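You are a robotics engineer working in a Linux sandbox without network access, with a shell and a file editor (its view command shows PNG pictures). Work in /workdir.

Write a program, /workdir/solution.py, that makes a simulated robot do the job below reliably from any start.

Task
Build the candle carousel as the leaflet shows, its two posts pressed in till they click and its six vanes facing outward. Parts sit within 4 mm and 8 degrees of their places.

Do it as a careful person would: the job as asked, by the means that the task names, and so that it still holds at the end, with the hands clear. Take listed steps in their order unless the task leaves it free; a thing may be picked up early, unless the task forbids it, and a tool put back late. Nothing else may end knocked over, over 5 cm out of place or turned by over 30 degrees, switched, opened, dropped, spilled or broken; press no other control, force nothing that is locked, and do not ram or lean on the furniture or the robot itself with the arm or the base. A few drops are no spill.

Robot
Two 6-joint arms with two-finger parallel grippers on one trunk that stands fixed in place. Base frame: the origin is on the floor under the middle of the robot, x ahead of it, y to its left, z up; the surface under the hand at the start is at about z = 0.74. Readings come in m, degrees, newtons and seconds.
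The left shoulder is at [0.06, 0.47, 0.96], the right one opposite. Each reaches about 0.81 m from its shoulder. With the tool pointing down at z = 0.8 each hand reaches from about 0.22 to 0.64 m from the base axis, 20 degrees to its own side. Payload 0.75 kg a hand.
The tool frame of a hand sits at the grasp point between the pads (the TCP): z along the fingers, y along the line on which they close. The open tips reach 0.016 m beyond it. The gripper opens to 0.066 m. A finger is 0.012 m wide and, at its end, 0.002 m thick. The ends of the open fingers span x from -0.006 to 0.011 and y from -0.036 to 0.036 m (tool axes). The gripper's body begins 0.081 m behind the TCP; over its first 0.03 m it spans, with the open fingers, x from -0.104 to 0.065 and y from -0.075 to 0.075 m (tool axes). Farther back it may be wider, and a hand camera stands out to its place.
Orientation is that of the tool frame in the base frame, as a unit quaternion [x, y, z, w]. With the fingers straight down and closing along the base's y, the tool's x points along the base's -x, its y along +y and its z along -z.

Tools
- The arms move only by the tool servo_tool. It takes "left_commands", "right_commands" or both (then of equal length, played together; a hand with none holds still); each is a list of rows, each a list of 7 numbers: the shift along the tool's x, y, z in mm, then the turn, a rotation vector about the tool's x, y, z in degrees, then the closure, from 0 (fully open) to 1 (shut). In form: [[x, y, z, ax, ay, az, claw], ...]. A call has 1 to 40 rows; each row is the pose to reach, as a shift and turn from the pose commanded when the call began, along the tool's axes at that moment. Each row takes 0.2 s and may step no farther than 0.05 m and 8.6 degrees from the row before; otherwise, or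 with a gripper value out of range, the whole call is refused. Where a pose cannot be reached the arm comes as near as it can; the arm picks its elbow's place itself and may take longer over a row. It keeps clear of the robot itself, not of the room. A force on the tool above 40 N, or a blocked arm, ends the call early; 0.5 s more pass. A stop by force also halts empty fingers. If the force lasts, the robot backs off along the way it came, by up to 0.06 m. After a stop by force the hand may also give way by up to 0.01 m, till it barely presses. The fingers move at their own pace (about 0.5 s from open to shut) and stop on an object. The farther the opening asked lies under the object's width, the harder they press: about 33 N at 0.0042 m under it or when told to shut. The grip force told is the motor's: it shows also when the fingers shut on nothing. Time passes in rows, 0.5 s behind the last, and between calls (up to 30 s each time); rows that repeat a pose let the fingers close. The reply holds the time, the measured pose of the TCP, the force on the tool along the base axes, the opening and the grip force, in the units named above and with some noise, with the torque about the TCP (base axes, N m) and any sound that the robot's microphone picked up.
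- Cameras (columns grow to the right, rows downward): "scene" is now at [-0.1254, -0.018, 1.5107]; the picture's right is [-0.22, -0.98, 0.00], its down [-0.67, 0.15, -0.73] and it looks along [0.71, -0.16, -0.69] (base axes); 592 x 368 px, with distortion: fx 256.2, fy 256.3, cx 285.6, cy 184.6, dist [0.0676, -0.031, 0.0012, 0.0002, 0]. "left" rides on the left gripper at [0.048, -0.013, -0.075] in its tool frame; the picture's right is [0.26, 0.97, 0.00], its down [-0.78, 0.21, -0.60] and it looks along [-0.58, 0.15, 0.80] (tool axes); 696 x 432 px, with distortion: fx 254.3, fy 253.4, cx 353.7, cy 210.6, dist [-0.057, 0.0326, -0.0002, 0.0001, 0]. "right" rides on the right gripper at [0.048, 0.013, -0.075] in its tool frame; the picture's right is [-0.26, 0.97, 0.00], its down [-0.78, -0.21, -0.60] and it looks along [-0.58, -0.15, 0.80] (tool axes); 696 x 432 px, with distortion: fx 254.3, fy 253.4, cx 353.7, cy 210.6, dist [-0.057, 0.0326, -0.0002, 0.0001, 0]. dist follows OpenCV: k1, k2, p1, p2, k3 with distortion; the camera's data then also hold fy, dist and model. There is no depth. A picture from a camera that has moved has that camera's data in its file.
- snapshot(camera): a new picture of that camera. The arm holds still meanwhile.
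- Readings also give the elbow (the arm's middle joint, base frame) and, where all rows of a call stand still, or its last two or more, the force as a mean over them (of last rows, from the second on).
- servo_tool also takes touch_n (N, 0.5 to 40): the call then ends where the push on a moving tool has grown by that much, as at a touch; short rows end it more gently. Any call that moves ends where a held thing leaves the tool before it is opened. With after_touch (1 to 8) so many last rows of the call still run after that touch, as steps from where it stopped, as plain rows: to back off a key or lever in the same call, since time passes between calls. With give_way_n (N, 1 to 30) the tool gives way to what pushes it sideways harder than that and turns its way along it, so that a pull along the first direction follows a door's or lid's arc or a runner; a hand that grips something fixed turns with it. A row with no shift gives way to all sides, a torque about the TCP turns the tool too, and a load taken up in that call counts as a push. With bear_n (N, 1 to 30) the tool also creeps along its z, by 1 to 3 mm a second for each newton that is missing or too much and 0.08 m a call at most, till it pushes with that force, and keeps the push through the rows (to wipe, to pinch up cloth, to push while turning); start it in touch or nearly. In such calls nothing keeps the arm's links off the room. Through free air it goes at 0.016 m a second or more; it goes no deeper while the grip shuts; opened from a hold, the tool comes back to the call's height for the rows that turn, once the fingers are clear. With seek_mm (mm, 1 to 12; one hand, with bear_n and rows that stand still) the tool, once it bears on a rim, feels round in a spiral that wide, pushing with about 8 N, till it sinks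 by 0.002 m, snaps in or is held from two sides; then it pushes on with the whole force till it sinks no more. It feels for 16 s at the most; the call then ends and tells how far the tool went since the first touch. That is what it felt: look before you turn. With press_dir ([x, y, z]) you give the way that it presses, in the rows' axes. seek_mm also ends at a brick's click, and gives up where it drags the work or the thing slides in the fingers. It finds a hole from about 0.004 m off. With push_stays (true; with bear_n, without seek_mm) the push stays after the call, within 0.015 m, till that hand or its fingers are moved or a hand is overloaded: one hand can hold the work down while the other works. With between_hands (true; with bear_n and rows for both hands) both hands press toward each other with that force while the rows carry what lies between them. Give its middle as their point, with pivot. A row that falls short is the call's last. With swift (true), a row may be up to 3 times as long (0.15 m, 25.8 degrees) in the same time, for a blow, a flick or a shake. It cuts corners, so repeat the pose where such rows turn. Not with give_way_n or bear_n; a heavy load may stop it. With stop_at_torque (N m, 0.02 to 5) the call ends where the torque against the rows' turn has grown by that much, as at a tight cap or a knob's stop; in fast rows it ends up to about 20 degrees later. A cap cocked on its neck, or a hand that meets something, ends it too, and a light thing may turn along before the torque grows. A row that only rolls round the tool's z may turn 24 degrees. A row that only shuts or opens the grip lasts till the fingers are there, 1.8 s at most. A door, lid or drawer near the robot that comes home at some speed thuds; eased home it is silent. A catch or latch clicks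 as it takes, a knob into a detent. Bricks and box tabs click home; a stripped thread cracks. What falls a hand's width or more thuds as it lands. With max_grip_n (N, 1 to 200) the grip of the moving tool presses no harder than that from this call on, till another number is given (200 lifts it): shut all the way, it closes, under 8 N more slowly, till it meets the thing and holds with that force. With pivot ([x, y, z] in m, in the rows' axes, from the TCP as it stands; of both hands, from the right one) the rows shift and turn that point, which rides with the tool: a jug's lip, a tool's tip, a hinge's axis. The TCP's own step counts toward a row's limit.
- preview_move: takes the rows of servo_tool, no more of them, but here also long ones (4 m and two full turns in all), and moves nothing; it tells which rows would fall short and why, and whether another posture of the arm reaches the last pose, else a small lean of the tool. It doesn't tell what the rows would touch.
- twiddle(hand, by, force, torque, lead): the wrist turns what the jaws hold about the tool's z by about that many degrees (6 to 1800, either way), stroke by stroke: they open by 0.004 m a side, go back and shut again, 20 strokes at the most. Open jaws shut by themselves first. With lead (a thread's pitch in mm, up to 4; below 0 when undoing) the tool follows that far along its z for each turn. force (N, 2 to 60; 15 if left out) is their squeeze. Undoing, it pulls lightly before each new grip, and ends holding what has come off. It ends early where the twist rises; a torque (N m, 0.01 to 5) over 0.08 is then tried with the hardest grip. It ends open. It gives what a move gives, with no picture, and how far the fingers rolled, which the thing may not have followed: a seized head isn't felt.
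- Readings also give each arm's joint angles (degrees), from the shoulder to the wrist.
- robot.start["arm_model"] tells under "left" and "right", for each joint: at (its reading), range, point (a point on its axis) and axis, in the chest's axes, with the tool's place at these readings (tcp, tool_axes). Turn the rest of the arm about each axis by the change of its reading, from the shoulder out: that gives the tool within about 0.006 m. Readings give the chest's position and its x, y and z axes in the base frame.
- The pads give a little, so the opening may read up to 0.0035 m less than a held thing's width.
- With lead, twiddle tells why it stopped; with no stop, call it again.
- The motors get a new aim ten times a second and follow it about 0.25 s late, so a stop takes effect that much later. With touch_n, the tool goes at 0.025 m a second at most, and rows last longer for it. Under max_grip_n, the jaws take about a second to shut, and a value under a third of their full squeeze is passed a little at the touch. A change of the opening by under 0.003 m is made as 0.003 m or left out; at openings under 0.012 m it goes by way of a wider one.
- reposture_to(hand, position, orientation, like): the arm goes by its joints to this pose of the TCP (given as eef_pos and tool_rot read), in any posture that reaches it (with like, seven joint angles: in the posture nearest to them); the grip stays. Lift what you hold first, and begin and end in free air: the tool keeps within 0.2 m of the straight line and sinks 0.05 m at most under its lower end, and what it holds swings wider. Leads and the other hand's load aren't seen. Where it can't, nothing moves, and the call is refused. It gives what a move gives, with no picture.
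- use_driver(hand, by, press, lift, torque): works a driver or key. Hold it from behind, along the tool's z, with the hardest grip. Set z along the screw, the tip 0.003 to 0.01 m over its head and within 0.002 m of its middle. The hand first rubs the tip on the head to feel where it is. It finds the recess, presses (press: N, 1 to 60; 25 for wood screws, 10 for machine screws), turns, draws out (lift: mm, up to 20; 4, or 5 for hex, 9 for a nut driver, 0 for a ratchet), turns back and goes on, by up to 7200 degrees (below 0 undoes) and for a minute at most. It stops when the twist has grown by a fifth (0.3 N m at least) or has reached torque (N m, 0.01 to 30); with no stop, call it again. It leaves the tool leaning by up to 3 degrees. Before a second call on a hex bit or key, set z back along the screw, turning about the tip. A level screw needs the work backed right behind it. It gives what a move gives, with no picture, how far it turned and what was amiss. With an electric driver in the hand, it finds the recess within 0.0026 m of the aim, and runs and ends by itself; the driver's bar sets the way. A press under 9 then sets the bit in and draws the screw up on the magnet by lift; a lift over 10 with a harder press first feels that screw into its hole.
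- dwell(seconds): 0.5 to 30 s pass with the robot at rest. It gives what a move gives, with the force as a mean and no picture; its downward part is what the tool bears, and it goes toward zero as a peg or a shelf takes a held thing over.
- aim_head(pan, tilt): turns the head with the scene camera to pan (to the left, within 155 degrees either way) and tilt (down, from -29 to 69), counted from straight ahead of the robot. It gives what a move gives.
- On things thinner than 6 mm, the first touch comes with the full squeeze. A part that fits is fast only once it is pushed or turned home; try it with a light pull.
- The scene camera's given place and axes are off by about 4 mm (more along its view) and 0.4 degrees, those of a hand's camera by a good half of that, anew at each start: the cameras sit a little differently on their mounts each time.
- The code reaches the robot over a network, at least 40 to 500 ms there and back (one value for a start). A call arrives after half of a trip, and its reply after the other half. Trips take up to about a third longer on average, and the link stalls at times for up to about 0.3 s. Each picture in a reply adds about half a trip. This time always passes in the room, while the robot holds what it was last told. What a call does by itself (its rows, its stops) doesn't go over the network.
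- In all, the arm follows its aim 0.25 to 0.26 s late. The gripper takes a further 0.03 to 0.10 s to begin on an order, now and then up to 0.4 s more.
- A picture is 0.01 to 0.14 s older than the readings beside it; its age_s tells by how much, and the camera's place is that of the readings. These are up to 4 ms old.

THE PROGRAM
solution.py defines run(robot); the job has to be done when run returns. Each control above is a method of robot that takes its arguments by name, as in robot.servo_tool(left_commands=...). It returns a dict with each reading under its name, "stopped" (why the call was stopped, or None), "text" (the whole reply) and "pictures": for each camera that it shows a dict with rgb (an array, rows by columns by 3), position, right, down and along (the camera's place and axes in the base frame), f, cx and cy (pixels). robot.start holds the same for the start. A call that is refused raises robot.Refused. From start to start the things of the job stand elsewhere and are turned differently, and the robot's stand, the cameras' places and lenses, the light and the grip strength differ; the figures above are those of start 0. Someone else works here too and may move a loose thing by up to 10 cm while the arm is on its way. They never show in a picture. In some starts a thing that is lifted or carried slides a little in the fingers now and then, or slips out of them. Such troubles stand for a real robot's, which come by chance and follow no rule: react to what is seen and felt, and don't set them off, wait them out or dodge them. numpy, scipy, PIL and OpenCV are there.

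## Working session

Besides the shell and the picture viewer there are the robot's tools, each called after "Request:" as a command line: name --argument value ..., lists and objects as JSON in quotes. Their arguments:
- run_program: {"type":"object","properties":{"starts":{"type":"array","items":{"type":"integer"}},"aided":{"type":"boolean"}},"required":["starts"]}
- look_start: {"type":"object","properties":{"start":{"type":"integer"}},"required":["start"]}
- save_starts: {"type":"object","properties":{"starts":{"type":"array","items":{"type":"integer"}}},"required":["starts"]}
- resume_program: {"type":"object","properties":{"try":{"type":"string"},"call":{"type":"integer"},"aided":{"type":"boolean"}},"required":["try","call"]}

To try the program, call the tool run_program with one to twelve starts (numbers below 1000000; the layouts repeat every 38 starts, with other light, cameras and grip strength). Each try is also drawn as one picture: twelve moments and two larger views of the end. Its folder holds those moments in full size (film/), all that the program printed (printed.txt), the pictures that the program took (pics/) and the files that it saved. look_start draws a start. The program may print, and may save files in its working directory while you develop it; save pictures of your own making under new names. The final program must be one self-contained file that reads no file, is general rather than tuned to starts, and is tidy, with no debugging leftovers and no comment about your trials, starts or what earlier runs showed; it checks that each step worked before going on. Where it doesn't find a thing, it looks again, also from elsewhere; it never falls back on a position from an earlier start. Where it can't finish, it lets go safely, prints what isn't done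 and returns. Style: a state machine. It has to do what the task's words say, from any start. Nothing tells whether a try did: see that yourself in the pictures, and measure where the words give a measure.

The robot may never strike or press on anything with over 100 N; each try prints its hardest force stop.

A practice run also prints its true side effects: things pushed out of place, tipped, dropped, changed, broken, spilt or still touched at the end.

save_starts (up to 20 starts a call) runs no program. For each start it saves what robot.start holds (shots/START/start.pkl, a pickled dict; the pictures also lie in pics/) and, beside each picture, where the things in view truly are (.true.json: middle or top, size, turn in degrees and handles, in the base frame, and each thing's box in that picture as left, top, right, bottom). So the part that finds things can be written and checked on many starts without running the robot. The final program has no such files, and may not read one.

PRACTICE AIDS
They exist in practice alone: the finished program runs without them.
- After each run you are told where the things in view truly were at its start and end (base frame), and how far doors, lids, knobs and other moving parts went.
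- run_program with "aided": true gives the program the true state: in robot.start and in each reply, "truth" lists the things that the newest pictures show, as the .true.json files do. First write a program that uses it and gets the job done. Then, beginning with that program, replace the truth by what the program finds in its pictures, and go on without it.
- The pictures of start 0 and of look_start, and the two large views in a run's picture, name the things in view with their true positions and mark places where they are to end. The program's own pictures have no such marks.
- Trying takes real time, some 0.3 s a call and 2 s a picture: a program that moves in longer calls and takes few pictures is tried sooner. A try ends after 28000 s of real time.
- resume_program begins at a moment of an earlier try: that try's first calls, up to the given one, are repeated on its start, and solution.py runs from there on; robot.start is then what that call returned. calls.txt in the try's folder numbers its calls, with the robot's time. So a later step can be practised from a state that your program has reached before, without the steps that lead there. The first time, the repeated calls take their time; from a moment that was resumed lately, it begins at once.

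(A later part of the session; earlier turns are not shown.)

```bash
cd /workdir; ls; ls dev; wc -l src/*; cat dev/cfg.py; cat dev/build.py; cat dev/go.py
```

```text
dev
dump.py
dump2.py
pics
runs
shots
solution.py
src
src_027
src_029
start0
G.json
an1.py
an2.py
an3.py
an4.py
an5.py
an6.py
an7.py
an8.py
an9.py
b1.py
ba.py
base0.py
bodies.pkl
build.py
c1.py
c2.py
c3.py
c4.py
c5.py
c6.py
c7.py
cfg.py
dry.py
e1.py
e2.py
e3.py
e4.py
e5.py
e6.py
e7.py
ed.py
f1.py
found0.pkl
found1.pkl
found3.pkl
g1.py
g2.py
g3.py
g4.py
g5.py
go.py
gr1.py
gr2.py
gr_T.pkl
k1.py
k2.py
k3.py
k4.py
kin0.py
lf.py
lib.py
lib2.py
lp.py
models0.py
mont.py
nv.py
o2.py
ov.py
p1.py
p2.py
p3.py
p4.py
p5.py
pk.py
plot.py
q1.py
rect0.py
rs.py
s1.py
sf.py
sf1.py
sf2.py
sf3.py
show.py
spy.py
st.py
t1.py
t2.py
t3.py
views.pkl
x.py
z1.py
z2.py
z3.py
z4.py
    95 src/a_geom.py
   152 src/b_shape.py
   170 src/c_models.py
   219 src/d_view.py
   181 src/dd_find.py
   250 src/e_arm.py
   200 src/f_plan.py
   303 src/g_shop.py
   438 src/h_hands.py
   487 src/i_job.py
  2495 total
FROM = None
STOP = lambda shop: shop.setbacks > 7
def PREP(shop): pass
import sys,glob
s=''.join(open(f).read().rstrip('\n')+'\n\n\n' for f in sorted(glob.glob('/workdir/src/[a-z]*_*.py'))).rstrip('\n')+'\n'
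for a in sys.argv[1:]: s+='\n\n'+open(f'/workdir/dev/{a}.py').read()
open('/workdir/solution.py','w').write(s); compile(s,'s','exec'); print(len(s.splitlines()),'lines')
def note(*a):
    with open('notes.txt', 'a') as f: print(*[f'{x:.3f}' if isinstance(x, float) else x for x in a], file=f)
_print = print
def print(*a, **k):
    if not k: note('!!', *a)
    _print(*a, **k)
def checkpoint(shop):
    dump(shop); note(f'== {shop.state} n={shop.robot.n} t={shop.robot.t} cpu={time.process_time():.0f}')
    if STOP(shop): shop.state = None
def run(robot):
    try:
        robot = Spy(robot); shop = restore(robot, *FROM) if FROM else Builder(robot)
        if FROM: PREP(shop)
        shop.run()
    except Exception: traceback.print_exc(file=__import__('sys').stdout)
    finish(robot); note('peak MB', __import__('resource').getrusage(0).ru_maxrss // 1024)
```

```bash
cd /workdir; cat src/i_job.py
```

```text
# ----------------------------------------------------------------------------- the job

# A place in the carousel: the kind of part, what it rides on, its pose there and how deep it goes in.
Seat = collections.namedtuple("Seat", "number kind parent T depth")
Goal = collections.namedtuple("Goal", "T cost obstacles spin")
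Picking = collections.namedtuple("Picking", "cost part arm grasp G width")
FOOT = np.vstack([TURNS[::4, :3, 0] * r + Z * z for r, z in ((5, 1), (5, 9), (14, 6))]) * MM  # points round a part's foot
MOST_SETBACKS = 16  # in one step
MOST_STATES = 600   # in the whole job


def seats():
    """The carousel's places, in the leaflet's order."""
    places = [("tealight", "base", (*at, 12), 0, 5) for at in RECESSES]
    places += [("post", "base", (*at, 5.3), 0, 11.7) for at in POST_HOLES[::-1]]
    places += [("rotor", "base", (0, 0, 3), 90, 14)]
    places += [("tree", "rotor", (*at, DISC_TOP - 6.2), 0, 6.2) for at in TREE_HOLES]
    places += [("bridge", "base", (0, 0, 123), 0, 10.8), ("hub", "base", (0, 0, 143), 90, 19)]
    places += [("vane", "hub", turn(Z, spin * DEG) @ (VANE_RING, 0, HUB_TOP - 15.1), spin, 15.1) for spin in range(0, 360, 60)]
    return [Seat(n, kind, parent, pose(turn(Z, spin * DEG), np.array(at) * MM), depth * MM)
            for n, (kind, parent, at, spin, depth) in enumerate(places)]


SEATS = seats()


def top_of(part):
    return apply(part.T, Z * part.shape.high[2])


class Builder(Hands):
    """The state machine: each state is a method that gives the next one."""

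    def __init__(self, robot):
        super().__init__(robot)
        self.located = False
        self.kind = None    # of the leaflet's step at hand
        self.target = None  # the seat that the held part is to go in, and its turn there
        self.turnings = collections.Counter()
        self.state, self.states = "choose", 0

    def built(self, kind):
        return [part for part in self.parts if part.kind == kind and part.seat]

    def loose(self, kind):
        return [part for part in self.parts if part.kind == kind and not part.seat]

    def open_seats(self, kind):
        taken = [part.seat.number for part in self.built(kind)]
        return [seat for seat in SEATS if seat.kind == kind and seat.number not in taken]

    def parent_of(self, seat):
        return self.base if seat.parent == "base" else self.built(seat.parent)[0]

    def home(self, seat):
        return self.parent_of(seat).T @ seat.T

    def holder(self):
        return next((arm for arm in self.arms if arm.held), None)

    def askew(self, kind, T):
        """How far the rotor or the hub is turned from the way the leaflet shows it."""
        return wrapped(yaw_of(T) - yaw_of(self.base.T) - 90 * DEG, PERIODS[kind])

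    def drift(self, part):
        """How far the hub stands beside the base's axis, as it does when the posts lean."""
        return (part.T - self.base.T)[:3, 3] * [1, 1, 0] * (part.kind == "hub")

    def crooked(self, spin, shift):
        """The rotor and the hub, if they bear all their parts and are off by more than some degrees or mm."""
        return [part for kind, riding in (("rotor", "tree"), ("hub", "vane")) for part in self.built(kind)
                if (abs(self.askew(kind, part.T)) > spin * DEG or norm(self.drift(part)) > shift * MM)
                and not self.open_seats(riding)]

    def to_align(self):
        """The rotor or the hub, if it is worth setting straight; less is asked once that has been tried a few times."""
        return next((part for most, limits in ((3, (4, 2.8)), (8, (6, 3.5))) for part in self.crooked(*limits)
                     if self.turnings[part.kind] < most), None)

    def sits(self, part, seat):
        """Whether a part lies in a seat, but for a turn that leaves it looking the same."""
        off = gap(inv(self.home(seat)) @ part.T, np.eye(4))
        if norm(off[:3]) < 0.02: note("  seated", part.kind, off / U)
        above = 7 * MM if part.kind == "post" else 2.8 * MM
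        beside = 7 * MM if part.kind in ("bridge", "hub") else 4.5 * MM
        tilt = angle(part.T[:3, 2], self.home(seat)[:3, 2])
        turned = norm(off[3:]) if part.kind == "vane" else 0
        return norm(off[:2]) < beside and -4 * MM < off[2] < above and tilt < 7 * DEG and turned < 20 * DEG

    def vacant(self, kind):
        """The open seats that are there already."""
        return [seat for seat in self.open_seats(kind) if seat.parent == "base" or self.built(seat.parent)]

    def engage(self, part, seat):
        """Takes the rotor or the hub to be turned so that a seat lies where a part has gone into it."""
        parent = self.parent_of(seat)
        here, there = apply(inv(parent.T), part.T[:3, 3]), seat.T[:3, 3]
        by = wrapped(np.arctan2(here[1], here[0]) - np.arctan2(there[1], there[0]), 2 * np.pi)
        inside = abs(norm(here[:2]) - norm(there[:2])) < 3 * MM and -5 * MM < here[2] - there[2] < seat.depth - 3.5 * MM
        if parent.kind in PERIODS and inside and 5 * DEG < abs(by) < 28 * DEG:
            note("    engaged", by / DEG)
            self.spin(parent, by)

    def attach(self, part, seat):
        part.seat, part.parent = seat, self.parent_of(seat)
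        part.local = inv(part.parent.T) @ part.T

    def settle(self, part):
        """Counts a part as built in if it lies in an open seat, and else as loose."""
        part.seat = part.parent = None
        for seat in self.vacant(part.kind):
            self.engage(part, seat)
            if self.sits(part, seat):
                self.attach(part, seat)
                return True
        return False

    def likely(self, kind):
        """The poses at which a lost part of a kind is looked for first: where it was, and in or half in its seats."""
        last = [part.T for part in self.lost if part.kind == kind]
        return last + [self.home(seat) @ pose(p=Z * height) for seat in self.vacant(kind) if last
                       for height in np.arange(0, seat.depth, 5 * MM)]

    def start_afresh(self):
        self.setbacks = 0
        for arm in self.arms:
            arm.mishaps = []

    def pegs(self, bridge):
        """The mouth where the tilted bridge meets a post, first with its lower end and then with the other."""
        holes = np.c_[POST_HOLES, (0, 0)] * MM
        tops = np.array(sorted(map(top_of, self.built("post")), key=lambda top: -top @ bridge.T[:3, 1]))
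        levels = (apply(bridge.T, holes) - tops)[:, 2]
        lower = np.argmin(levels)
        k = lower if levels[lower] > -2.5 * MM else 1 - lower
        along = unit((tops[0] - tops[1]) * [1, 1, 0])
        R = np.array([np.cross(along, Z), along, Z]).T @ turn(X, (4 if lower else -4) * DEG)
        return pose(R, tops[k] - R @ holes[k]), holes[k], (9 if k == lower else 5) * MM

    def goals(self, part, may_turn):
        """The poses in which a part could be built in next, some of them only after a turn of what it rides on."""
        vacant, like = self.open_seats(part.kind), SYMMETRY[part.kind]
        parent, found = self.parent_of(vacant[0]), []
        for seat in vacant:
            for spin in np.arange(-150, 181, 30) * DEG if may_turn and parent.kind in PERIODS else [0.0]:
                if spin and abs(spin) > PERIODS[parent.kind] / 2 + 31 * DEG and len(vacant) > 1:
                    continue
                T, obstacles = self.home(seat) @ like, self.things(part)
                cost = 1.5 * (np.abs(self.askew(part.kind, T)) > 10 * DEG) if part.kind in PERIODS else np.zeros(len(T))
                if spin:
                    turned, members = about(parent.T[:3, 3], turn(parent.T[:3, 2], spin)), [parent, *self.riders(parent)]
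                    obstacles = self.things(part, *members) + [Body(body.shape, turned @ body.T) for body in members]
                    T, cost = turned @ T, cost + 2 + abs(spin) + 0.5 * (abs(self.askew(parent.kind, turned @ parent.T)) > 0.2)
                found.append((seat, Goal(T, cost, obstacles, spin)))
        return found

    def endings(self, arm, grasps, goals, short=0.0):
        """The cost of each grasp (rows) for each pose of each goal (columns)."""
        return np.hstack([reaching(arm, shifted(goal.T, short * Z), grasps, Z * (seat.depth + 0.02), goal.obstacles, 1.8)
                          + goal.cost for seat, goal in goals])

    def prospects(self, kind, goals):
        """For each arm and grasp, the least cost of getting the part built in, and the goal where it then goes."""
        grasps, pairs = GRASPS[kind], pairings(kind)[0].min(2)
        firm = Grasp(*(values[grasps.firm] for values in grasps))
        cost, where = np.full((2, len(grasps.T)), np.inf), np.zeros((2, len(grasps.T)), int)
        for a, arm in enumerate(self.arms):
            endings = self.whim(self.endings(arm, firm, goals))
            cost[a, grasps.firm], where[a, grasps.firm] = endings.min(1), endings.argmin(1) // len(SYMMETRY[kind])
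        cost += grasps.cost
        for _ in range(3):
            passed = HANDOVER + grasps.cost[:, None] + pairs + cost[::-1, None]
            better = passed.min(2) < cost
            where = np.where(better, np.take_along_axis(where[::-1], passed.argmin(2), 1), where)
            cost = np.minimum(cost, passed.min(2))
        return cost, where

    def taking(self, part, *without):
        """The cost of each arm's grasps on a loose part, at each of its like turns; the fingers may brush the mat."""
        places, obstacles = shifted(part.T, 1.5 * MM * Z) @ SYMMETRY[part.kind], self.things(part, *without)
        return np.array([reaching(arm, places, GRASPS[part.kind], RISE, obstacles) for arm in self.arms])

    def picking(self, part, later):
        """The best way to pick a part up, given what each arm's grasps cost later on."""
        grasps, spins = GRASPS[part.kind], SYMMETRY[part.kind]
        cost = self.whim(self.taking(part) + later[..., None])
        a, i, k = np.unravel_index(np.argmin(cost), cost.shape)
        return Picking(cost[a, i, k], part, a, i, spins[k] @ grasps.T[i], grasps.width[i])

    # ------------------------------------------------------------------------- the states

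    def choose(self):
        """Finds what is to be done next."""
        self.carry()
        self.kind = next((kind for kind in COUNTS if self.open_seats(kind)), None)
        if not self.located:
            return "look_round"
        if self.holder():
            return "deliver" if self.holder().held.kind == self.kind else "set_down"
        if self.lost:
            return "seek"
        if not all(post.clicked for post in self.built("post")):
            return "click"
        if self.kind is None:
            return "inspect"
        if self.kind == "bridge" and self.to_align() and self.setbacks < 3:
            return "align"
        return "fetch" if self.loose(self.kind) else "take_stock"

    def look_round(self):
        for arm in self.arms:
            arm.follow([arm.rest])
        for pan, tilt in ((0, 52), (-10, 46), (10, 56)):
            self.robot.aim_head(pan=pan, tilt=tilt)
            self.located = self.find_kit()
            if self.located:
                return "choose"
        raise Trouble("the mat with the base is not in sight")

    def take_stock(self):
        """Looks over the whole bench for the parts that are not known."""
        views, spots = [], grid((0.24, 0.04), (0.42, 0.04), (0, 1))
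        spots = spots[LEAFLET.distance(spots + Z * 0.015, 0.01) > 0]
        for count, distances, least in ((9, (0.22, 0.27), CLEAR), (4, (0.18, 0.24), max(0.5 - 0.03 * self.setbacks, 0.4))):
            for arm in self.arms:
                self.park(arm.other)
                self.reopen(arm, FULL_OPENING)
                self.tour(arm, spots[spots[:, 1] * SHOULDERS[arm.side][1] > -0.01] + Z * 0.015, distances, count, views)
            kinds = sorted(COUNTS, key=lambda kind: kind not in ("post", "tree", "bridge"))
            if self.search(kinds, views, spots, self.likely, least):
                break
        note([(p.kind, np.rint(p.T[:3, 3] / MM).tolist()) for p in self.parts])
        self.unknown, self.lost, self.kit.shape = [], [], BENCH
        for part in [part for kind in COUNTS for part in self.loose(kind)]:
            self.settle(part)
        if self.open_seats(self.kind) and not self.loose(self.kind):
            raise Trouble(f"a {self.kind} is not found")
        return "choose"

    def seek(self):
        """Looks for a lost part round where it was last seen, and else all over the bench."""
        lost = self.lost[-1]
        near = apply(lost.T, lost.shape.middle) * [1, 1, 0]
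        views, spots = [], near + grid((0.12, 0.04), (0.12, 0.04), (0, 1))
        for arm, least in zip(sorted(self.arms, key=lambda arm: norm(arm.stand[:3, 3] - near)), (CLEAR, 0.5)):
            self.park(arm.other)
            self.reopen(arm, FULL_OPENING)
            self.tour(arm, spots + Z * 0.015, (0.18, 0.24), 4, views)
            self.survey(views, self.built("rotor") + self.built("hub"))
            if self.search([lost.kind], views, spots, self.likely, least):
                note("  found", self.parts[-1].T[:3, 3] / MM, self.parts[-1].T[:3, 2], lost.T[:3, 3] / MM)
                self.lost = [part for part in self.lost if part.kind != lost.kind]
                for part in self.loose(lost.kind):
                    self.settle(part)
                return "choose"
        return "take_stock"

    def fetch(self):
        """Picks up the part that is easiest to build in, or first turns what it is to ride on."""
        parts = self.loose(self.kind)
        parts = [part for part in parts if norm((part.T - self.base.T)[:2, 3]) < 0.09] or parts
        goals = self.goals(parts[0], may_turn=True)
        later, where = self.prospects(self.kind, goals)
        later = np.minimum(later, 40 + GRASPS[self.kind].cost)
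        best = min((self.picking(part, later) for part in parts), key=lambda picking: picking.cost)
        note("fetch", self.kind, self.arms[best.arm].side, best.cost, best.part.T[:3, 3] / MM, apply(best.G, TIP) / MM, best.G[:3, 2], (best.part.T @ best.G)[:3, 2])
        if not np.isfinite(best.cost):
            return "make_way"
        seat, goal = goals[where[best.arm, best.grasp]]
        if goal.spin and best.cost < 40:
            self.revolve(self.parent_of(seat), goal.spin)
            return "choose"
        self.pick(self.arms[best.arm], best.part, best.G, best.width)
        return "deliver"

    def make_way(self):
        """Picks up a loose part that keeps the hands from the one that is due, to put it aside."""
        options = [(np.inf, ())]
        for part in self.loose(self.kind):
            near = [other for other in self.parts if not other.seat and other is not part]
            near.sort(key=lambda other: norm((other.T - part.T)[:2, 3]))
            for blockers in (some for n in (1, 2, 4) for some in itertools.combinations(near[:4], n)):
                options.append((self.taking(part, *blockers).min() + 6 * len(blockers), blockers))
        pickings = []
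        for blocker in min(options, key=lambda option: option[0])[1]:
            grasps, places = GRASPS[blocker.kind], self.resting_places(blocker)
            places = places[::1 + len(places) // 60]
            later = [reaching(arm, places, grasps, RISE, self.things(blocker)).min(1, initial=np.inf) for arm in self.arms]
            pickings.append(self.picking(blocker, grasps.cost + later))
        best = min(pickings, key=lambda picking: picking.cost, default=None)
        if best is None or not np.isfinite(best.cost):
            raise Trouble(f"no hand reaches a {self.kind}")
        note("aside", best.part.kind, self.arms[best.arm].side, best.cost, best.part.T[:3, 3] / MM, apply(best.G, TIP) / MM, best.G[:3, 2])
        self.pick(self.arms[best.arm], best.part, best.G, best.width)
        self.setbacks += 1
        return "set_down"

    def set_down(self):
        if not self.lay_down(self.holder()):
            self.shed(self.holder())
        return "choose"

    def deliver(self):
        """Builds the held part in; or has the other hand turn its seat nearer, or take it over; or puts it down."""
        arm = self.holder()
        part, grasps = arm.held, GRASPS[arm.held.kind]
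        goals, held = self.goals(part, may_turn=self.setbacks < 6), one_grasp(inv(part.grasp), part.width)
        direct = self.whim(self.endings(arm, held, goals, 2 * MM)[0])
        direct += np.inf if part.width < 0.005 or part.failures > 2 else 0
        others = pairings(part.kind)[1][None] @ grasps.T[:, None]
        passed = np.full(others.shape[:2], np.inf)
        if direct.min() > HANDOVER and part.kind != "tealight":
            later = self.prospects(part.kind, goals)[0][self.arms.index(arm.other)]
            passed = self.whim(HANDOVER + later[:, None] + meeting(held.T[0], part.width, others, grasps.width[:, None]))
        note("deliver", direct.min(), passed.min())
        if min(direct.min(), passed.min()) > 30:
            self.setbacks += 1
            return "set_down"
        if passed.min() < direct.min():
            i, k = np.unravel_index(np.argmin(passed), passed.shape)
            self.hand_over(arm, others[i, k], grasps.width[i])
            return "deliver"
        n, k = divmod(np.argmin(direct), len(SYMMETRY[part.kind]))
        seat, goal = goals[n]
        if goal.spin:
            self.setbacks += 1
            self.revolve(self.parent_of(seat), goal.spin)
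            return "deliver"
        self.target = seat, SYMMETRY[part.kind][k]
        return "build_in"

    def build_in(self):
        """Brings the held part over its place, threads it in, lets go and sees that it sits."""
        arm, (seat, spin) = self.holder(), self.target
        part, parent, clicks = arm.held, self.parent_of(seat), self.clicks()
        watched = [parent] if parent.kind in PERIODS else self.built("rotor")
        planned = self.home(seat) @ spin

        def home():
            T = self.home(seat) @ spin
            return pose(aligning(planned[:3, 2], T[:3, 2]) @ planned[:3, :3], T[:3, 3]) if part.kind == "tree" else T

        def mouth():
            on_spindle = part.kind in ("bridge", "hub")
            at = top_of(self.built("rotor")[0]) if on_spindle else apply(home(), Z * seat.depth)
            return pose(home()[:3, :3], at), np.zeros(3), 0.012

        def look():
            self.measure(arm, eyes, watched)
            self.engage(part, seat)

        arm.venture = planned @ inv(part.grasp)
        part.failures += 1
        self.park(arm.other)
        self.travel(arm, arm.solve(mouth()[0] @ pose(p=Z * 0.025) @ inv(part.grasp)))
        arm.line(mouth()[0] @ pose(p=Z * 0.012) @ inv(part.grasp))
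        arm.relax()
        marks = apply(mouth()[0], np.vstack([FOOT, np.array(COLOURS[part.kind][1]) * MM]))
        if part.kind == "bridge":
            marks = np.vstack([marks] + [top_of(post) + FOOT[::3] for post in self.built("post")])
        eyes = self.watch(arm, marks, hand_bodies(arm.venture, arm.opening + PLAY))
        self.enter(arm, look, mouth)
        if part.kind == "bridge":
            watched = self.built("post")
            arm.line(shifted(self.pegs(part)[0], Z * 0.009) @ inv(part.grasp), speed=0.1)
            arm.relax()
            self.enter(arm, look, lambda: self.pegs(part))
        above = self.push_home(arm, look, home, (3 if part.kind == "post" else 1.3) * MM)
        if above > (5 * MM if part.kind == "post" else 3.2 * MM):
            raise Trouble(f"a {part.kind} sticks on its way in")
        self.let_go(arm, part.width, part)
        part.clicked, part.failures = self.clicks() > clicks, 0
        self.attach(part, seat)
        self.confirm(part, [self.shoot(eye) for eye in eyes], watched + [part] * (part.kind in PERIODS))
        if not self.settle(part):
            raise Trouble(f"a {part.kind} does not sit in its place")
        self.start_afresh()
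        return "choose"

    def click(self):
        """Presses a post home. One that stays silent under the full force twice stands upside down."""
        post = next(post for post in self.built("post") if not post.clicked)
        self.press(post)
        if not post.clicked:
            if post.failures > 1:
                post.T, post.seat, post.parent = pose(post.T[:3, :3] @ turn(X, np.pi), top_of(post)), None, None
            raise Trouble("a post did not click")
        self.start_afresh()
        return "choose"

    def align(self):
        """Sets the rotor or the hub the way the leaflet shows it; under the bridge the rotor is pushed round."""
        part = self.to_align()
        by = -self.askew(part.kind, part.T)
        self.turnings[part.kind] += 1
        if not (part.kind == "rotor" and self.built("bridge") and self.nudge(part, np.clip(by, -45 * DEG, 45 * DEG))):
            self.revolve(part, by, -self.drift(part))
        return "choose"

    def inspect(self):
        """Looks at the finished carousel from all round; what has come out of its place is built in again."""
        views, spinning = [], self.built("rotor") + self.built("hub")
        for arm in self.arms:
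            self.park(arm.other)
            self.reopen(arm, FULL_OPENING)
            for kind in ("tree", "vane"):
                marks = np.array([apply(part.T, Z * 0.025) for part in self.built(kind)])
                q = self.vantage(arm, marks, views[-1].T[:3, 3] if views else marks.mean(0) + Z,
                                 [Body(SWEEP, spinning[1].T)])
                if q is not None:
                    self.travel(arm, q)
                    views.append(self.shoot(arm))
        self.survey(views, spinning)
        for part in [part for kind in ("tealight", "tree", "vane") for part in self.built(kind)]:
            self.confirm(part, views)
            if not self.sits(part, part.seat):
                part.seat = part.parent = None
        self.carry()
        note("inspected", [(p.kind, (p.T[:3, 3] / MM).round(1).tolist(), round(yaw_of(p.T) / DEG, 1)) for p in (self.base, *spinning)])
        if any(map(self.open_seats, COUNTS)):
            self.setbacks += 1
            return "choose"
        return "align" if self.to_align() else "wind_up"

    def undone(self):
        missing = [f"{kind} ({len(self.open_seats(kind))} missing)" for kind in COUNTS if self.open_seats(kind)]
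        silent = ["post (no click)" for post in self.built("post") if not post.clicked]
        return missing + silent + [f"{part.kind} (not straight)" for part in self.crooked(8, 4)]

    def mend(self):
        """Gets the hands clear after a trouble, and sees whether a held part is still there."""
        for arm in self.arms:
            arm.relax()
            if arm.held:
                self.check_grip(arm)
            elif arm.claw == 1 and arm.opening > 0.5 * MM:
                arm.grip(arm.opening + PLAY)
        for arm in sorted(self.arms, key=lambda arm: arm.held is not None):
            with contextlib.suppress(Trouble):
                if arm.held and clearance(arm.held.shape, arm.held.T[None], self.things(arm.held), 0.01)[0] < 4 * MM:
                    self.lift(arm, 0.01)
            with contextlib.suppress(Trouble):
                self.retreat(arm)
        arm = self.holder()
        return "examine" if arm and not self.made_out(arm, [self.shoot(arm)]) else "choose"

    def examine(self):
        """Looks at a doubtfully held part in the open, with both cameras."""
        arm = self.holder()
        self.park(arm.other)
        self.park(arm)
        eyes = self.watch(arm, apply(arm.tool(), TIP) + 3 * FOOT - 0.015 * Z)
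        if not self.made_out(arm, [self.shoot(eye) for eye in eyes]):
            self.shed(arm)
        return "choose"

    def wind_up(self):
        """Puts down what is held, takes the hands away and tells what is not done."""
            self.mend()
        for _ in range(3):
                if self.holder():
                    self.set_down()
        for arm in self.arms:
                self.park(arm)
        print("Not done: " + ", ".join(self.undone()) if self.undone() else "The carousel is built.")
        return None

    def run(self):
        while self.state:
            self.states += 1
            for arm in self.arms:
                arm.venture = None
            try:
                self.state = getattr(self, self.state)()
            except Exception as trouble:
                if not isinstance(trouble, Trouble): note(traceback.format_exc())
                print(f"{self.state}: {trouble}")
                for arm in self.arms:
                    arm.mishaps += [] if arm.venture is None else [arm.venture]
                self.setbacks += 1
                self.state = "mend"
            if self.state and (self.setbacks > MOST_SETBACKS or self.states > MOST_STATES):
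                self.state = "wind_up"
            checkpoint(self)
```

```bash
cd /workdir; cat src/h_hands.py
```

```text
# ----------------------------------------------------------------------------- what the hands can do

RISE = 0.03 * Z
HANDOVER = 3.0  # what passing a part to the other hand costs, beside awkward postures and narrow room
SQUEEZE = collections.defaultdict(lambda: 200, tealight=10)
ANY_WAY = Rotation.from_quat(np.random.default_rng(0).normal(size=(1200, 4))).as_matrix()


def one_grasp(T, width):
    return Grasp(T[None], np.array([width]), np.zeros(1), np.ones(1, bool))


class Hands(Workshop):
    """The skills that the job is made of; each raises Trouble where it sees that it has not worked."""

    def clicks(self):
        return sum(arm.clicks for arm in self.arms)

    def lose(self, part, why):
        """Forgets where a part is, so that it will be looked for, first where it was last."""
        self.carry()
        self.parts.remove(part)
        self.lost.append(part)
        for arm in self.arms:
            arm.held = None if arm.held is part else arm.held
        for rider in self.riders(part):
            rider.parent = rider.seat = None
        raise Trouble(f"a {part.kind} {why}")

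    def widest(self, T, width, part, more=()):
        """How far the fingers may open round a part."""
        openings = np.minimum(width + np.array([1, 1.5, 2, 2.5]) * PLAY, FULL_OPENING)
        room = hand_room(np.array([T] * 4), openings, self.things(part) + list(more), 6 * MM)
        return openings[max(np.sum(np.cumprod(room > 5 * MM)) - 1, 0)]

    def reopen(self, arm, opening):
        """Changes an empty hand's opening, after taking it to where its fingers have room for that."""
        sweep = np.linspace(arm.opening, opening, 8)
        for make_room in (self.retreat, self.retreat, self.park):
            if hand_room(np.array([arm.tool()] * 8), sweep, self.things() + arm.other.bodies(), 8 * MM).min() < 6 * MM:
                make_room(arm)
        arm.grip(opening)

    def sight(self, arm, part, least):
        """Sees where the part that a hand is heading for lies now."""
        view = self.shoot(arm)
        if part.seat:
            self.survey([view], [part.parent] if part.parent.kind in PERIODS else ())
        self.carry()
        hold = holding((2.5, 2.5, 2.5 if part is arm.other.held else 1), 4, lever=part.T[:3, :3] @ part.shape.middle)
        merit, count = self.refit([part], [view], [hold], (8, 6, 4, 3, 2, 2))[0]
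        note(f"  sees {part.kind}", gap(part.T, part.prior) / U, "%.2f %d" % (merit, count))
        if merit < least and count > 12 and not part.seat and part is not arm.other.held:
            self.lose(part, "is not where it was")

    def approach(self, arm, part, G, within):
        """Brings the hand to the pose G on a part, steering by its camera."""
        planned = arm.venture = part.T @ G

        def goal():
            kept = shifted(planned, apply(part.T @ G, TIP) - apply(planned, TIP))
            return kept if strain(arm.solve(part.T @ G)) > strain(arm.solve(kept)) + 1 else part.T @ G

        self.travel(arm, arm.solve(backed(planned)))
        self.sight(arm, part, 0.45)
        for attempt in range(4):
            for _ in range(3):
                arm.line(backed(goal(), 0.012), speed=0.2)
                note("  at 12", gap(inv(goal()) @ arm.tool(), pose(p=-0.012 * Z))[:3] / MM)
                if norm((inv(goal()) @ arm.tool())[:2, 3]) < 3.5 * MM:
                    break
                arm.line(backed(goal(), 0.028))
            arm.line(goal(), speed=0.2)
            arm.relax()
            self.sight(arm, part, 0.35)
            off = apply(inv(goal()) @ arm.tool(), TIP) - TIP
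            note("  at 0", off / MM)
            if np.all(np.abs(off) < np.array(within) * MM * (1 + attempt / 4)):
                return
            arm.line(backed(goal(), 0.028))
        raise Trouble(f"the {arm.side} hand does not get to a {part.kind}")

    def close_on(self, arm, part, G, width):
        """Takes a part with the grasp G, and gives its pose in the tool frame."""
        self.reopen(arm, self.widest(part.T @ G, width, part, arm.other.bodies()))
        self.approach(arm, part, G, (2.2, 1.6 if part.seat else 2.2, 2.2))
        arm.grip(0, SQUEEZE[part.kind])
        note("  closed", arm.opening, gap(arm.tool(), part.T @ G) / U)
        if not -5.5 * MM < arm.opening - width < 3 * MM:
            self.let_go(arm, width, part)
            if not part.seat and part is not arm.other.held:
                self.lose(part, "escaped the fingers")
            raise Trouble(f"the fingers missed a {part.kind}")
        off = gap(inv(part.T @ G) @ arm.tool() @ pose(p=TIP), pose(p=TIP)) * [1, 0, 1, 0, 1, 0]
        return inv(G @ nudged(pose(p=TIP), off) @ pose(p=-TIP))

    def let_go(self, arm, width, part, pause=False):
        """Opens and draws back; with `pause` the fingers first fence the part in, so that it does not roll off."""
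        arm.relax()
        self.carry()
        arm.held, T = None, arm.tool()
        if pause:
            arm.grip(width + 4 * MM)
            self.robot.dwell(seconds=1.5)
        arm.grip(self.widest(T, width, part, arm.other.bodies()))
        arm.line(backed(T, 0.012), backed(T), speed=0.2)

    def lift(self, arm, least):
        """Draws the held part straight up till it is clear of whatever it stands in or is threaded on."""
        self.carry()
        part, rises = arm.held, np.outer(np.arange(least, 0.07, 0.01), Z)
        room = clearance(part.shape, shifted(part.T, rises), self.things(part), 9 * MM)
        arm.line(shifted(arm.tool(), rises[np.argmax(room > 8 * MM)]), speed=0.15)

    def retreat(self, arm):
        """Takes a hand that is close to something a little way off, where it has the most room."""
        if arm_room(arm, arm.q[None], arm.opening, self.obstacles(arm), 0.015, arm.held)[0] > 0.014:
            return
        T = arm.tool()
        ways = unit(np.array([Z - T[:3, 2], -T[:3, 2], Z, *(0.6 * COMPASS + Z - T[:3, 2])]))
        T = shifted(T, ways[:, None] * np.array([[0.008], [0.018], [0.03]]))
        q = arm.solve(T)
        room = np.full(q.shape[:2], -1.0)
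        on = np.abs(q - arm.q).max(2) < 30 * DEG
        room[on] = arm_room(arm, q[on], arm.opening, self.obstacles(arm), 0.015, arm.held)
        best = np.argmax(room.sum(1) - 1e-4 * np.arange(len(ways)))
        if room[best, -1] > 2 * MM:
            arm.line(T[best, -1], speed=0.15)

    def free_spots(self, radius, *without):
        """Places on the mat that have room for something and that both arms can reach, the best first."""
        spots = grid((0.09, 0.015), (0.3, 0.015), (0, 1)) - X * 0.08
        spots = spots[spots[:, 0] > MAT[0] * MM + 0.02 + radius / 2]
        room = np.min([body.shape.distance(apply(inv(body.T), spots + Z * 0.01), 0.1)
                       for body in (Body(KIT_ITEMS, np.eye(4)), *self.parts) if body not in without], 0)
        far = np.max([norm(spots - arm.stand[:3, 3]) for arm in self.arms], 0)
        return spots[np.argsort(self.whim(10 * far + 80 * np.maximum(radius + 0.02 - room, 0)))[:12]]

    def shed(self, arm):
        """Lets go, just above the mat, of a part that cannot be laid down in a known way."""
        part, R = arm.held, euler("ZY", *(grid((180, 30), (45, 15)) * DEG).T) @ DOWN
        height = np.maximum(-((apply(part.grasp, part.shape.corners) - TIP) @ R[:, 2].T).min(0), 0.015)
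        T = pose(R, self.free_spots(0.05, part)[:, None] + np.outer(height, Z) - R @ TIP).reshape(-1, 4, 4)
        cost = reaching(arm, T, one_grasp(np.eye(4), 0.04), 0.05 * Z, self.things(part))[0]
        T = T[np.argmin(cost + np.linspace(0, 1, len(T)) + 30 * T[:, 2, 3])]
        self.park(arm.other)
        self.travel(arm, arm.solve(shifted(T, 0.05 * Z)))
        arm.line(T, speed=0.15)
        self.let_go(arm, part.width + PLAY, part)
        self.lose(part, "had to be left on the mat")

    def check_grip(self, arm):
        if arm.opening < 1.5 * MM and arm.held.width > 5 * MM:
            self.lose(arm.held, "slipped from the fingers")

    def made_out(self, arm, views):
        """Sees how the held part lies in the fingers, and tells whether that is clear."""
        self.check_grip(arm)
        before = arm.held.grasp
        merit = self.feel(arm, views)
        if self.state != "build_in": note("  holds %.2f" % merit, arm.opening, apply(inv(arm.held.grasp), TIP) / MM, inv(arm.held.grasp)[:3, 2])
        self.slid = (gap(arm.held.grasp, before) / U).round(1), round(merit, 2)
        return merit > (0.38 if arm.opening > arm.held.width - 6 * MM else 0.6)

    def check_hold(self, *arms):
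        """Looks at the part in the first arm's hand, with the cameras of all of them."""
        if not self.made_out(arms[0], [self.shoot(arm) for arm in arms]):
            raise Trouble(f"a {arms[0].held.kind} cannot be made out in the fingers")

    def pick(self, arm, part, G, width):
        self.park(arm.other)
        part.grasp, part.width = self.close_on(arm, part, G, width), width
        arm.held, part.parent, part.seat, part.clicked, part.failures = part, None, None, False, 0
        self.lift(arm, RISE[2])
        self.check_hold(arm)

    def hand_over(self, giver, G, width):
        """Passes the held part to the other hand, which takes it with the grasp G."""
        part, taker = giver.held, giver.other
        middle = self.deck.T[1, 3]
        places = [(x, middle + y, z) for x in (-0.14, -0.08) for y in (-0.1, 0, 0.1) for z in (0.13, 0.2, 0.27)]
        T = pose(ANY_WAY, np.array(places)[:, None] - ANY_WAY @ part.shape.middle).reshape(-1, 4, 4)
        q = np.array([giver.solve(T @ inv(part.grasp)), giver.solve(backed(T @ inv(part.grasp))),
                      taker.solve(T @ G), taker.solve(backed(T @ G))])
        cost = self.whim(strain(q).sum(0) / 2 + 4 * T[:, 2, 3] + 0.1 * norm(q[0] - giver.q))
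        few = np.argsort(np.nan_to_num(cost, nan=np.inf))[:min(np.isfinite(cost).sum(), 400)]
        for arm, postures in zip((giver, giver, taker, taker), q):
            few = few[arm_room(arm, postures[few], width + PLAY, self.things(part), 0.03, arm.held) > 0.025]
        if not len(few):
            raise Trouble(f"the hands find no place to pass a {part.kind}")
        note("meet", cost[few[0]], T[few[0], :3, 3] / MM, q[0, few[0]] / DEG, q[2, few[0]] / DEG)
        self.park(taker)
        self.travel(giver, q[0, few[0]])
        giver.relax()
        self.check_hold(giver)
        grasp = self.close_on(taker, part, G, width)
        giver.held, taker.held, given = None, part, part.width
        part.grasp, part.width, part.failures = grasp, width, 0
        self.let_go(giver, given, part)
        self.check_hold(taker, giver)
        self.park(giver)

    def resting_places(self, part):
        """Poses in which a part would lie free and steady on the mat, the best first."""
        R = attitudes(part.kind)
        height = R[:, 2] @ part.shape.middle - (part.shape.corners @ R[:, 2].T).min(0)
        R = R[height < height.min() + 1.5 * MM] if part.kind != "rotor" else R[R[:, 2, 2] > 0.85]
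        R = (R[:, None] @ SYMMETRY[part.kind][:, :3, :3]).reshape(-1, 3, 3)
        R = R[self.chance.permutation(len(R))[:300]]
        lying = pose(R, -R @ part.shape.middle * [1, 1, 0] - np.outer((part.shape.corners @ R[:, 2].T).min(0), Z))
        T = shifted(lying, self.free_spots(part.shape.radius, part)[:, None] + 1 * MM * Z).reshape(-1, 4, 4)
        others = [Body(KIT_ITEMS, np.eye(4)), *(other for other in self.parts if other is not part)]
        on_mat = apply(T, part.shape.corners)[..., 0].min(1) > (MAT[0] + 15) * MM
        return T[on_mat][clearance(part.shape, T[on_mat], others, 0.012) > 0.01]

    def lay_down(self, arm):
        """Puts the held part on the mat, where it has room and both hands can reach it; tells whether it could."""
        part, places = arm.held, self.resting_places(arm.held)
        for height in np.array([0, 2, 4, 7]) * MM:
            T = shifted(places, height * Z)
            cost = reaching(arm, T, one_grasp(inv(part.grasp), part.width), RISE, self.things(part))[0]
            if cost.min(initial=np.inf) < 8:
                break
        else:
            return False
        goal = T[np.argmin(cost + np.linspace(0, 1, len(T)))]
        self.park(arm.other)
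        self.travel(arm, arm.solve(shifted(goal, RISE) @ inv(part.grasp)))
        self.check_hold(arm)
        arm.line(shifted(goal, 6 * MM * Z) @ inv(part.grasp), speed=0.15)
        for _ in range(3):
            self.carry()
            if part.T[2, 3] - goal[2, 3] > 0.5 * MM:
                arm.sink(-Z * (part.T[2, 3] - goal[2, 3] + 2.5 * MM))
        self.let_go(arm, part.width, part, pause=True)
        self.confirm(part, [self.shoot(arm)])
        return True

    def confirm(self, part, views, watched=()):
        """Sees where a part has come to rest."""
        hold = holding(3, 5, lever=part.T[:3, :3] @ part.shape.middle)
        self.survey(views, watched)
        merit, count = self.refit([part], views, [hold], (8, 6, 4, 3, 2, 2))[0]
        note(f"  rests", gap(part.T, part.prior) / U, "%.2f %d" % (merit, count), part.T[:3, 3] / MM, part.T[:3, 2] / DEG, "base", self.base_merit, gap(self.base.T, np.eye(4)) / U)
        if merit < 0.35 and count > 12:
            self.lose(part, "did not stay where it was put")

    def watch(self, arm, marks, more=()):
        """Brings the other hand's camera to where it sees some points, and gives the arms that look."""
        q = self.vantage(arm.other, marks, (arm.tool() @ arm.lens())[:3, 3], more)
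        if q is None:
            return [arm]
        self.travel(arm.other, q)
        arm.other.relax()
        return [arm, arm.other]

    def measure(self, arm, eyes, watched):
        """Sees how the held part, and what it is to go on, now lie."""
        views = [self.shoot(eye) for eye in eyes[::-1]]
        self.survey(views, watched)
        if not self.made_out(arm, views):
            raise Trouble(f"a {arm.held.kind} cannot be made out in the fingers")
        self.slid += ((gap(self.base.T, np.eye(4)) / U)[[0, 1, 5]].round(1), *(np.r_[part.T[:2, 2], yaw_of(part.T)].round(3) / DEG for part in watched))

    def enter(self, arm, look, mouth):
        """Pecks till the held part has gone in, with a look from above the hole before each try.

        `mouth` gives the part's pose where it just begins to go in, its leading point, and how high it may rise.
        """
        part = arm.held

        def off():
            """How far the part is above the mouth, and beside it."""
            self.carry()
            T, point, _ = mouth()
            miss = apply(part.T - T, point)
            return miss @ T[:3, 2], miss - T[:3, 2] * (miss @ T[:3, 2])

        for _ in range(12 if part.kind == "bridge" else 7):
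            up, headroom = mouth()[0][:3, 2], mouth()[2]
            if off()[0] < headroom - 2.5 * MM:
                arm.line(shifted(arm.tool(), up * (headroom - off()[0])), speed=0.15)
                arm.relax()
            look()
            note("  above", np.r_[off()[1][:2], off()[0]] / MM, *self.slid)
            T, _, headroom = mouth()
            T, up = T @ inv(part.grasp), T[:3, 2]
            if norm(off()[1]) > 0.02 or hand_room(T[None], arm.opening, self.things(part), 2 * MM) < -1 * MM:
                raise Trouble(f"the place for a {part.kind} has moved")
            for _ in range(2 if headroom > 7 * MM else 0):
                arm.peck(shifted(T, 4.5 * MM * up), 6.5 * MM * up, learning=True)
                note("  peck", 0, 3.5, np.r_[off()[1][:2], off()[0]] / MM)
                if norm(off()[1]) < 1.2 * MM:
                    break
            arm.peck(shifted(T, -3.5 * MM * up), 9.5 * MM * up, learning=False)
            if off()[0] < -0.8 * MM:
                look()
            level, aside = off()
            note("  peck", 0, -3.5, np.r_[aside[:2], level] / MM, *self.slid)
            for _ in range(2):
                if -2.5 * MM < level < -0.8 * MM and norm(aside) < 3 * MM:
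                    arm.sink(-4 * MM * up - 0.5 * aside, -1.5 * up)
                    look()
                    level, aside = off()
                    note("    coax", np.r_[aside[:2], level] / MM, *self.slid)
            if level <= -2.5 * MM and norm(aside) < 4.5 * MM:
                return
        raise Trouble(f"a {part.kind} does not find its way in")

    def push_home(self, arm, look, home, within):
        """Slides the held part down till it is home or goes no farther, and tells how far above home it is."""
        part, last = arm.held, np.inf
        for force in (0, 2, 3, 4, 5, 6):
            self.carry()
            up, miss = home()[:3, 2], gap(part.T, home())
            above = miss[:3] @ up
            if above < within or (last - above < 0.5 * MM and above < within + 1 * MM):
                break
            last = above
            twist = about(part.T[:3, 3], turn(-0.7 * miss[3:] * (norm(miss[3:]) > 2 * DEG) * (part.kind == "vane")))
            arm.sink(-0.5 * miss[:3] - up * (0.5 * above + 1.5 * MM), -force * up, twist)
            look()
            note("  push", (part.T[:3, 3] - home()[:3, 3]) / MM, gap(part.T, home())[3:] / DEG, *self.slid)
        return (part.T - home())[:3, 3] @ up

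    def press(self, post):
        """Presses on the top of a post that stands in its hole, with shut fingers, till it clicks."""
        tilts = np.arange(-40, 41, 8) * DEG
        axes = turn(Y, tilts) @ DOWN
        touching = TIP + np.outer(np.clip(-tilts / (16 * DEG), -1, 1), X * 4 * MM)  # the tips' lowest part
        hover = pose(axes, Z * (post.shape.high[2] + 4 * MM) - (axes @ touching[..., None])[..., 0])
        ways = Grasp(hover, np.zeros(len(hover)), 2 * tilts ** 2, None)
        costs = self.whim(np.array([reaching(arm, post.T @ TURNS, ways, -0.008 * Z, self.things(post))
                                    + ways.cost[:, None] for arm in self.arms]))
        if not np.isfinite(costs.min()):
            raise Trouble("no hand reaches the top of a post")
        a, i, k = np.unravel_index(np.argmin(costs), costs.shape)
        arm, G = self.arms[a], TURNS[k] @ hover[i]
        note("press", arm.side, costs.min(), G[:3, 2])
        self.park(arm.other)
        self.reopen(arm, 0)
        before = self.clicks()
        self.approach(arm, post, G, (1.8, 1.4, 2.5))
        arm.sink(-Z * ((arm.tool() - post.T @ G)[2, 3] + 5 * MM))
        inward = unit((self.base.T - post.T)[:3, 3] * [1, 1, 0])
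        for force in (6, 13, 20, 26, 31, 34):
            off = (arm.tool() - post.T @ G)[:3, 3] + 4 * MM * Z
            if self.clicks() == before and norm(off[:2]) < 5.5 * MM and off[2] > -6 * MM:
                arm.bear(force * (0.04 * inward - Z))
                post.failures += force == 34
                note("  bear", force, (arm.tool() - post.T @ G)[:3, 3] / MM + 4 * Z, arm.reply[arm.side + "_mean force"])
        arm.relax()
        post.clicked = self.clicks() > before
        arm.line(shifted(arm.tool(), 0.03 * Z))
        arm.grip(FULL_OPENING)
        if post.clicked:
            post.local = post.seat.T @ pose(post.local[:3, :3])
            self.survey([self.shoot(arm)], [post])
        else:
            self.confirm(post, [self.shoot(arm)])

    def surroundings(self, parent, *without):
        """What a hand has to keep clear of while the rotor or the hub turns; the hub turns with the rotor."""
        hubs = [part for part in self.parts if part.kind == "hub" and part is not parent and self.riders(part)]
        return self.things(*without) + [Body(SWEEP, hub.T) for hub in hubs]

    def revolve(self, parent, by, shift=np.zeros(3)):
        """Turns the rotor or the hub about its axis, by as much of the angle as a free hand can, and shifts it.

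        The hub is lifted a little meanwhile, so that it does not take the rotor along.
        """
        grasps, spins, rise = GRASPS[parent.kind], SYMMETRY[parent.kind], 5 * MM * Z * (parent.kind == "hub")
        at_first, later = self.surroundings(parent, parent), self.surroundings(parent, parent, *self.riders(parent))
        for share in (1, 0.5, 0.25):
            arc = about(parent.T[:3, 3], turn(parent.T[:3, 2], np.linspace(0, by * share, 7)))
            arc, options = shifted(arc, np.linspace(0, shift, 7)), []
            for arm in (arm for arm in self.arms if not arm.held):
                cost = reaching(arm, parent.T @ spins, grasps, rise, [body for body in at_first if body is not arm.other.held])
                cost = self.whim(cost + (grasps.cost + 2 * ~grasps.firm)[:, None])
                for n in np.argsort(cost, None)[:min(np.isfinite(cost).sum(), 60)]:
                    i, k = np.unravel_index(n, cost.shape)
                    G, width = spins[k] @ grasps.T[i], grasps.width[i]
                    more = reaching(arm, arc[2::2] @ parent.T, one_grasp(G, width), rise,
                                    [body for body in later if body is not arm.other.held]).max()
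                    if np.abs(np.diff(arm.solve(arc @ parent.T @ G), axis=0)).max() < 40 * DEG:
                        options.append((cost[i, k] + more, arm, G, width))
            cost, arm, G, width = min(options, key=lambda option: option[0], default=[np.inf] * 4)
            if np.isfinite(cost):
                break
        else:
            raise Trouble(f"no hand can turn the {parent.kind}")
        note("revolve", parent.kind, by / DEG, share, arm.side, parent.kind, cost, apply(G, TIP) / MM, (parent.T @ G)[:3, 2])
        self.park(arm.other)
        self.close_on(arm, parent, G, width)
        start = arm.tool()
        arm.line(*shifted(arc @ start, rise), shifted(arc[-1] @ start, rise / 5), speed=0.2)
        turned = gap(arm.tool(), start)[3:] @ parent.T[:3, 2]
        parent.local = shifted(parent.local, shift) @ pose(turn(Z, turned))
        self.let_go(arm, width, parent)
        self.survey([self.shoot(arm)], [parent])
        note("  turned", turned / DEG, yaw_of(parent.T) / DEG)

    def nudge(self, rotor, by):
        """Turns the rotor by pushing on a tree, which the nearly shut fingertips keep between them.

        Tells whether a hand has room for that.
        """
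        def way(tree):
            return apply(about(rotor.T[:3, 3], turn(Z, by)), tree.T[:3, 3]) - tree.T[:3, 3]

        options = []
        for arm, tree in itertools.product(self.arms, self.riders(rotor)):
            slants = np.arange(-30, 31, 10) * DEG
            places = pose(turn(Z, np.arctan2(way(tree)[1], way(tree)[0]) + slants), tree.T[:3, 3])
            cost = reaching(arm, places, PUSHES, way(tree) + 5 * MM * unit(way(tree)), self.surroundings(rotor, tree))
            cost = self.whim(cost + PUSHES.cost[:, None] + 4 * slants ** 2)
            i, k = np.unravel_index(np.argmin(cost), cost.shape)
            options.append((cost[i, k], arm, tree, inv(tree.T) @ places[k] @ PUSHES.T[i]))
        cost, arm, tree, G = min(options, key=lambda option: option[0])
        if not np.isfinite(cost):
            return False
        note("revolve", "rotor", by / DEG, 1, arm.side, "push", cost, apply(G, TIP) / MM, (tree.T @ G)[:3, 2])
        goal = yaw_of(rotor.T) + by
        self.park(arm.other)
        self.reopen(arm, NOTCH)
        self.approach(arm, tree, G, (2.5, 1.6, 2.2))
        by, start = wrapped(goal - yaw_of(rotor.T), 2 * np.pi), tree.T @ G
        steps = shifted(start, np.outer(np.arange(0, 0.012, 0.0005), start[:3, 2] * [1, 1, 0]))
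        end = shifted(steps[np.argmax(hand_room(steps, arm.opening, [tree], MM) < 0)], way(tree))
        for _ in range(8):
            rest = apply(end - arm.tool(), TIP)
            note("  shove", rest / MM)
            if rest @ unit(way(tree)) < 0.8 * MM:
                break
            arm.sink(unit(rest) * np.clip(0.7 * norm(rest), 1.3 * MM, 5 * MM))
        self.spin(rotor, by)
        arm.line(backed(arm.tool(), 0.012), backed(arm.tool()), speed=0.2)
        return True
```

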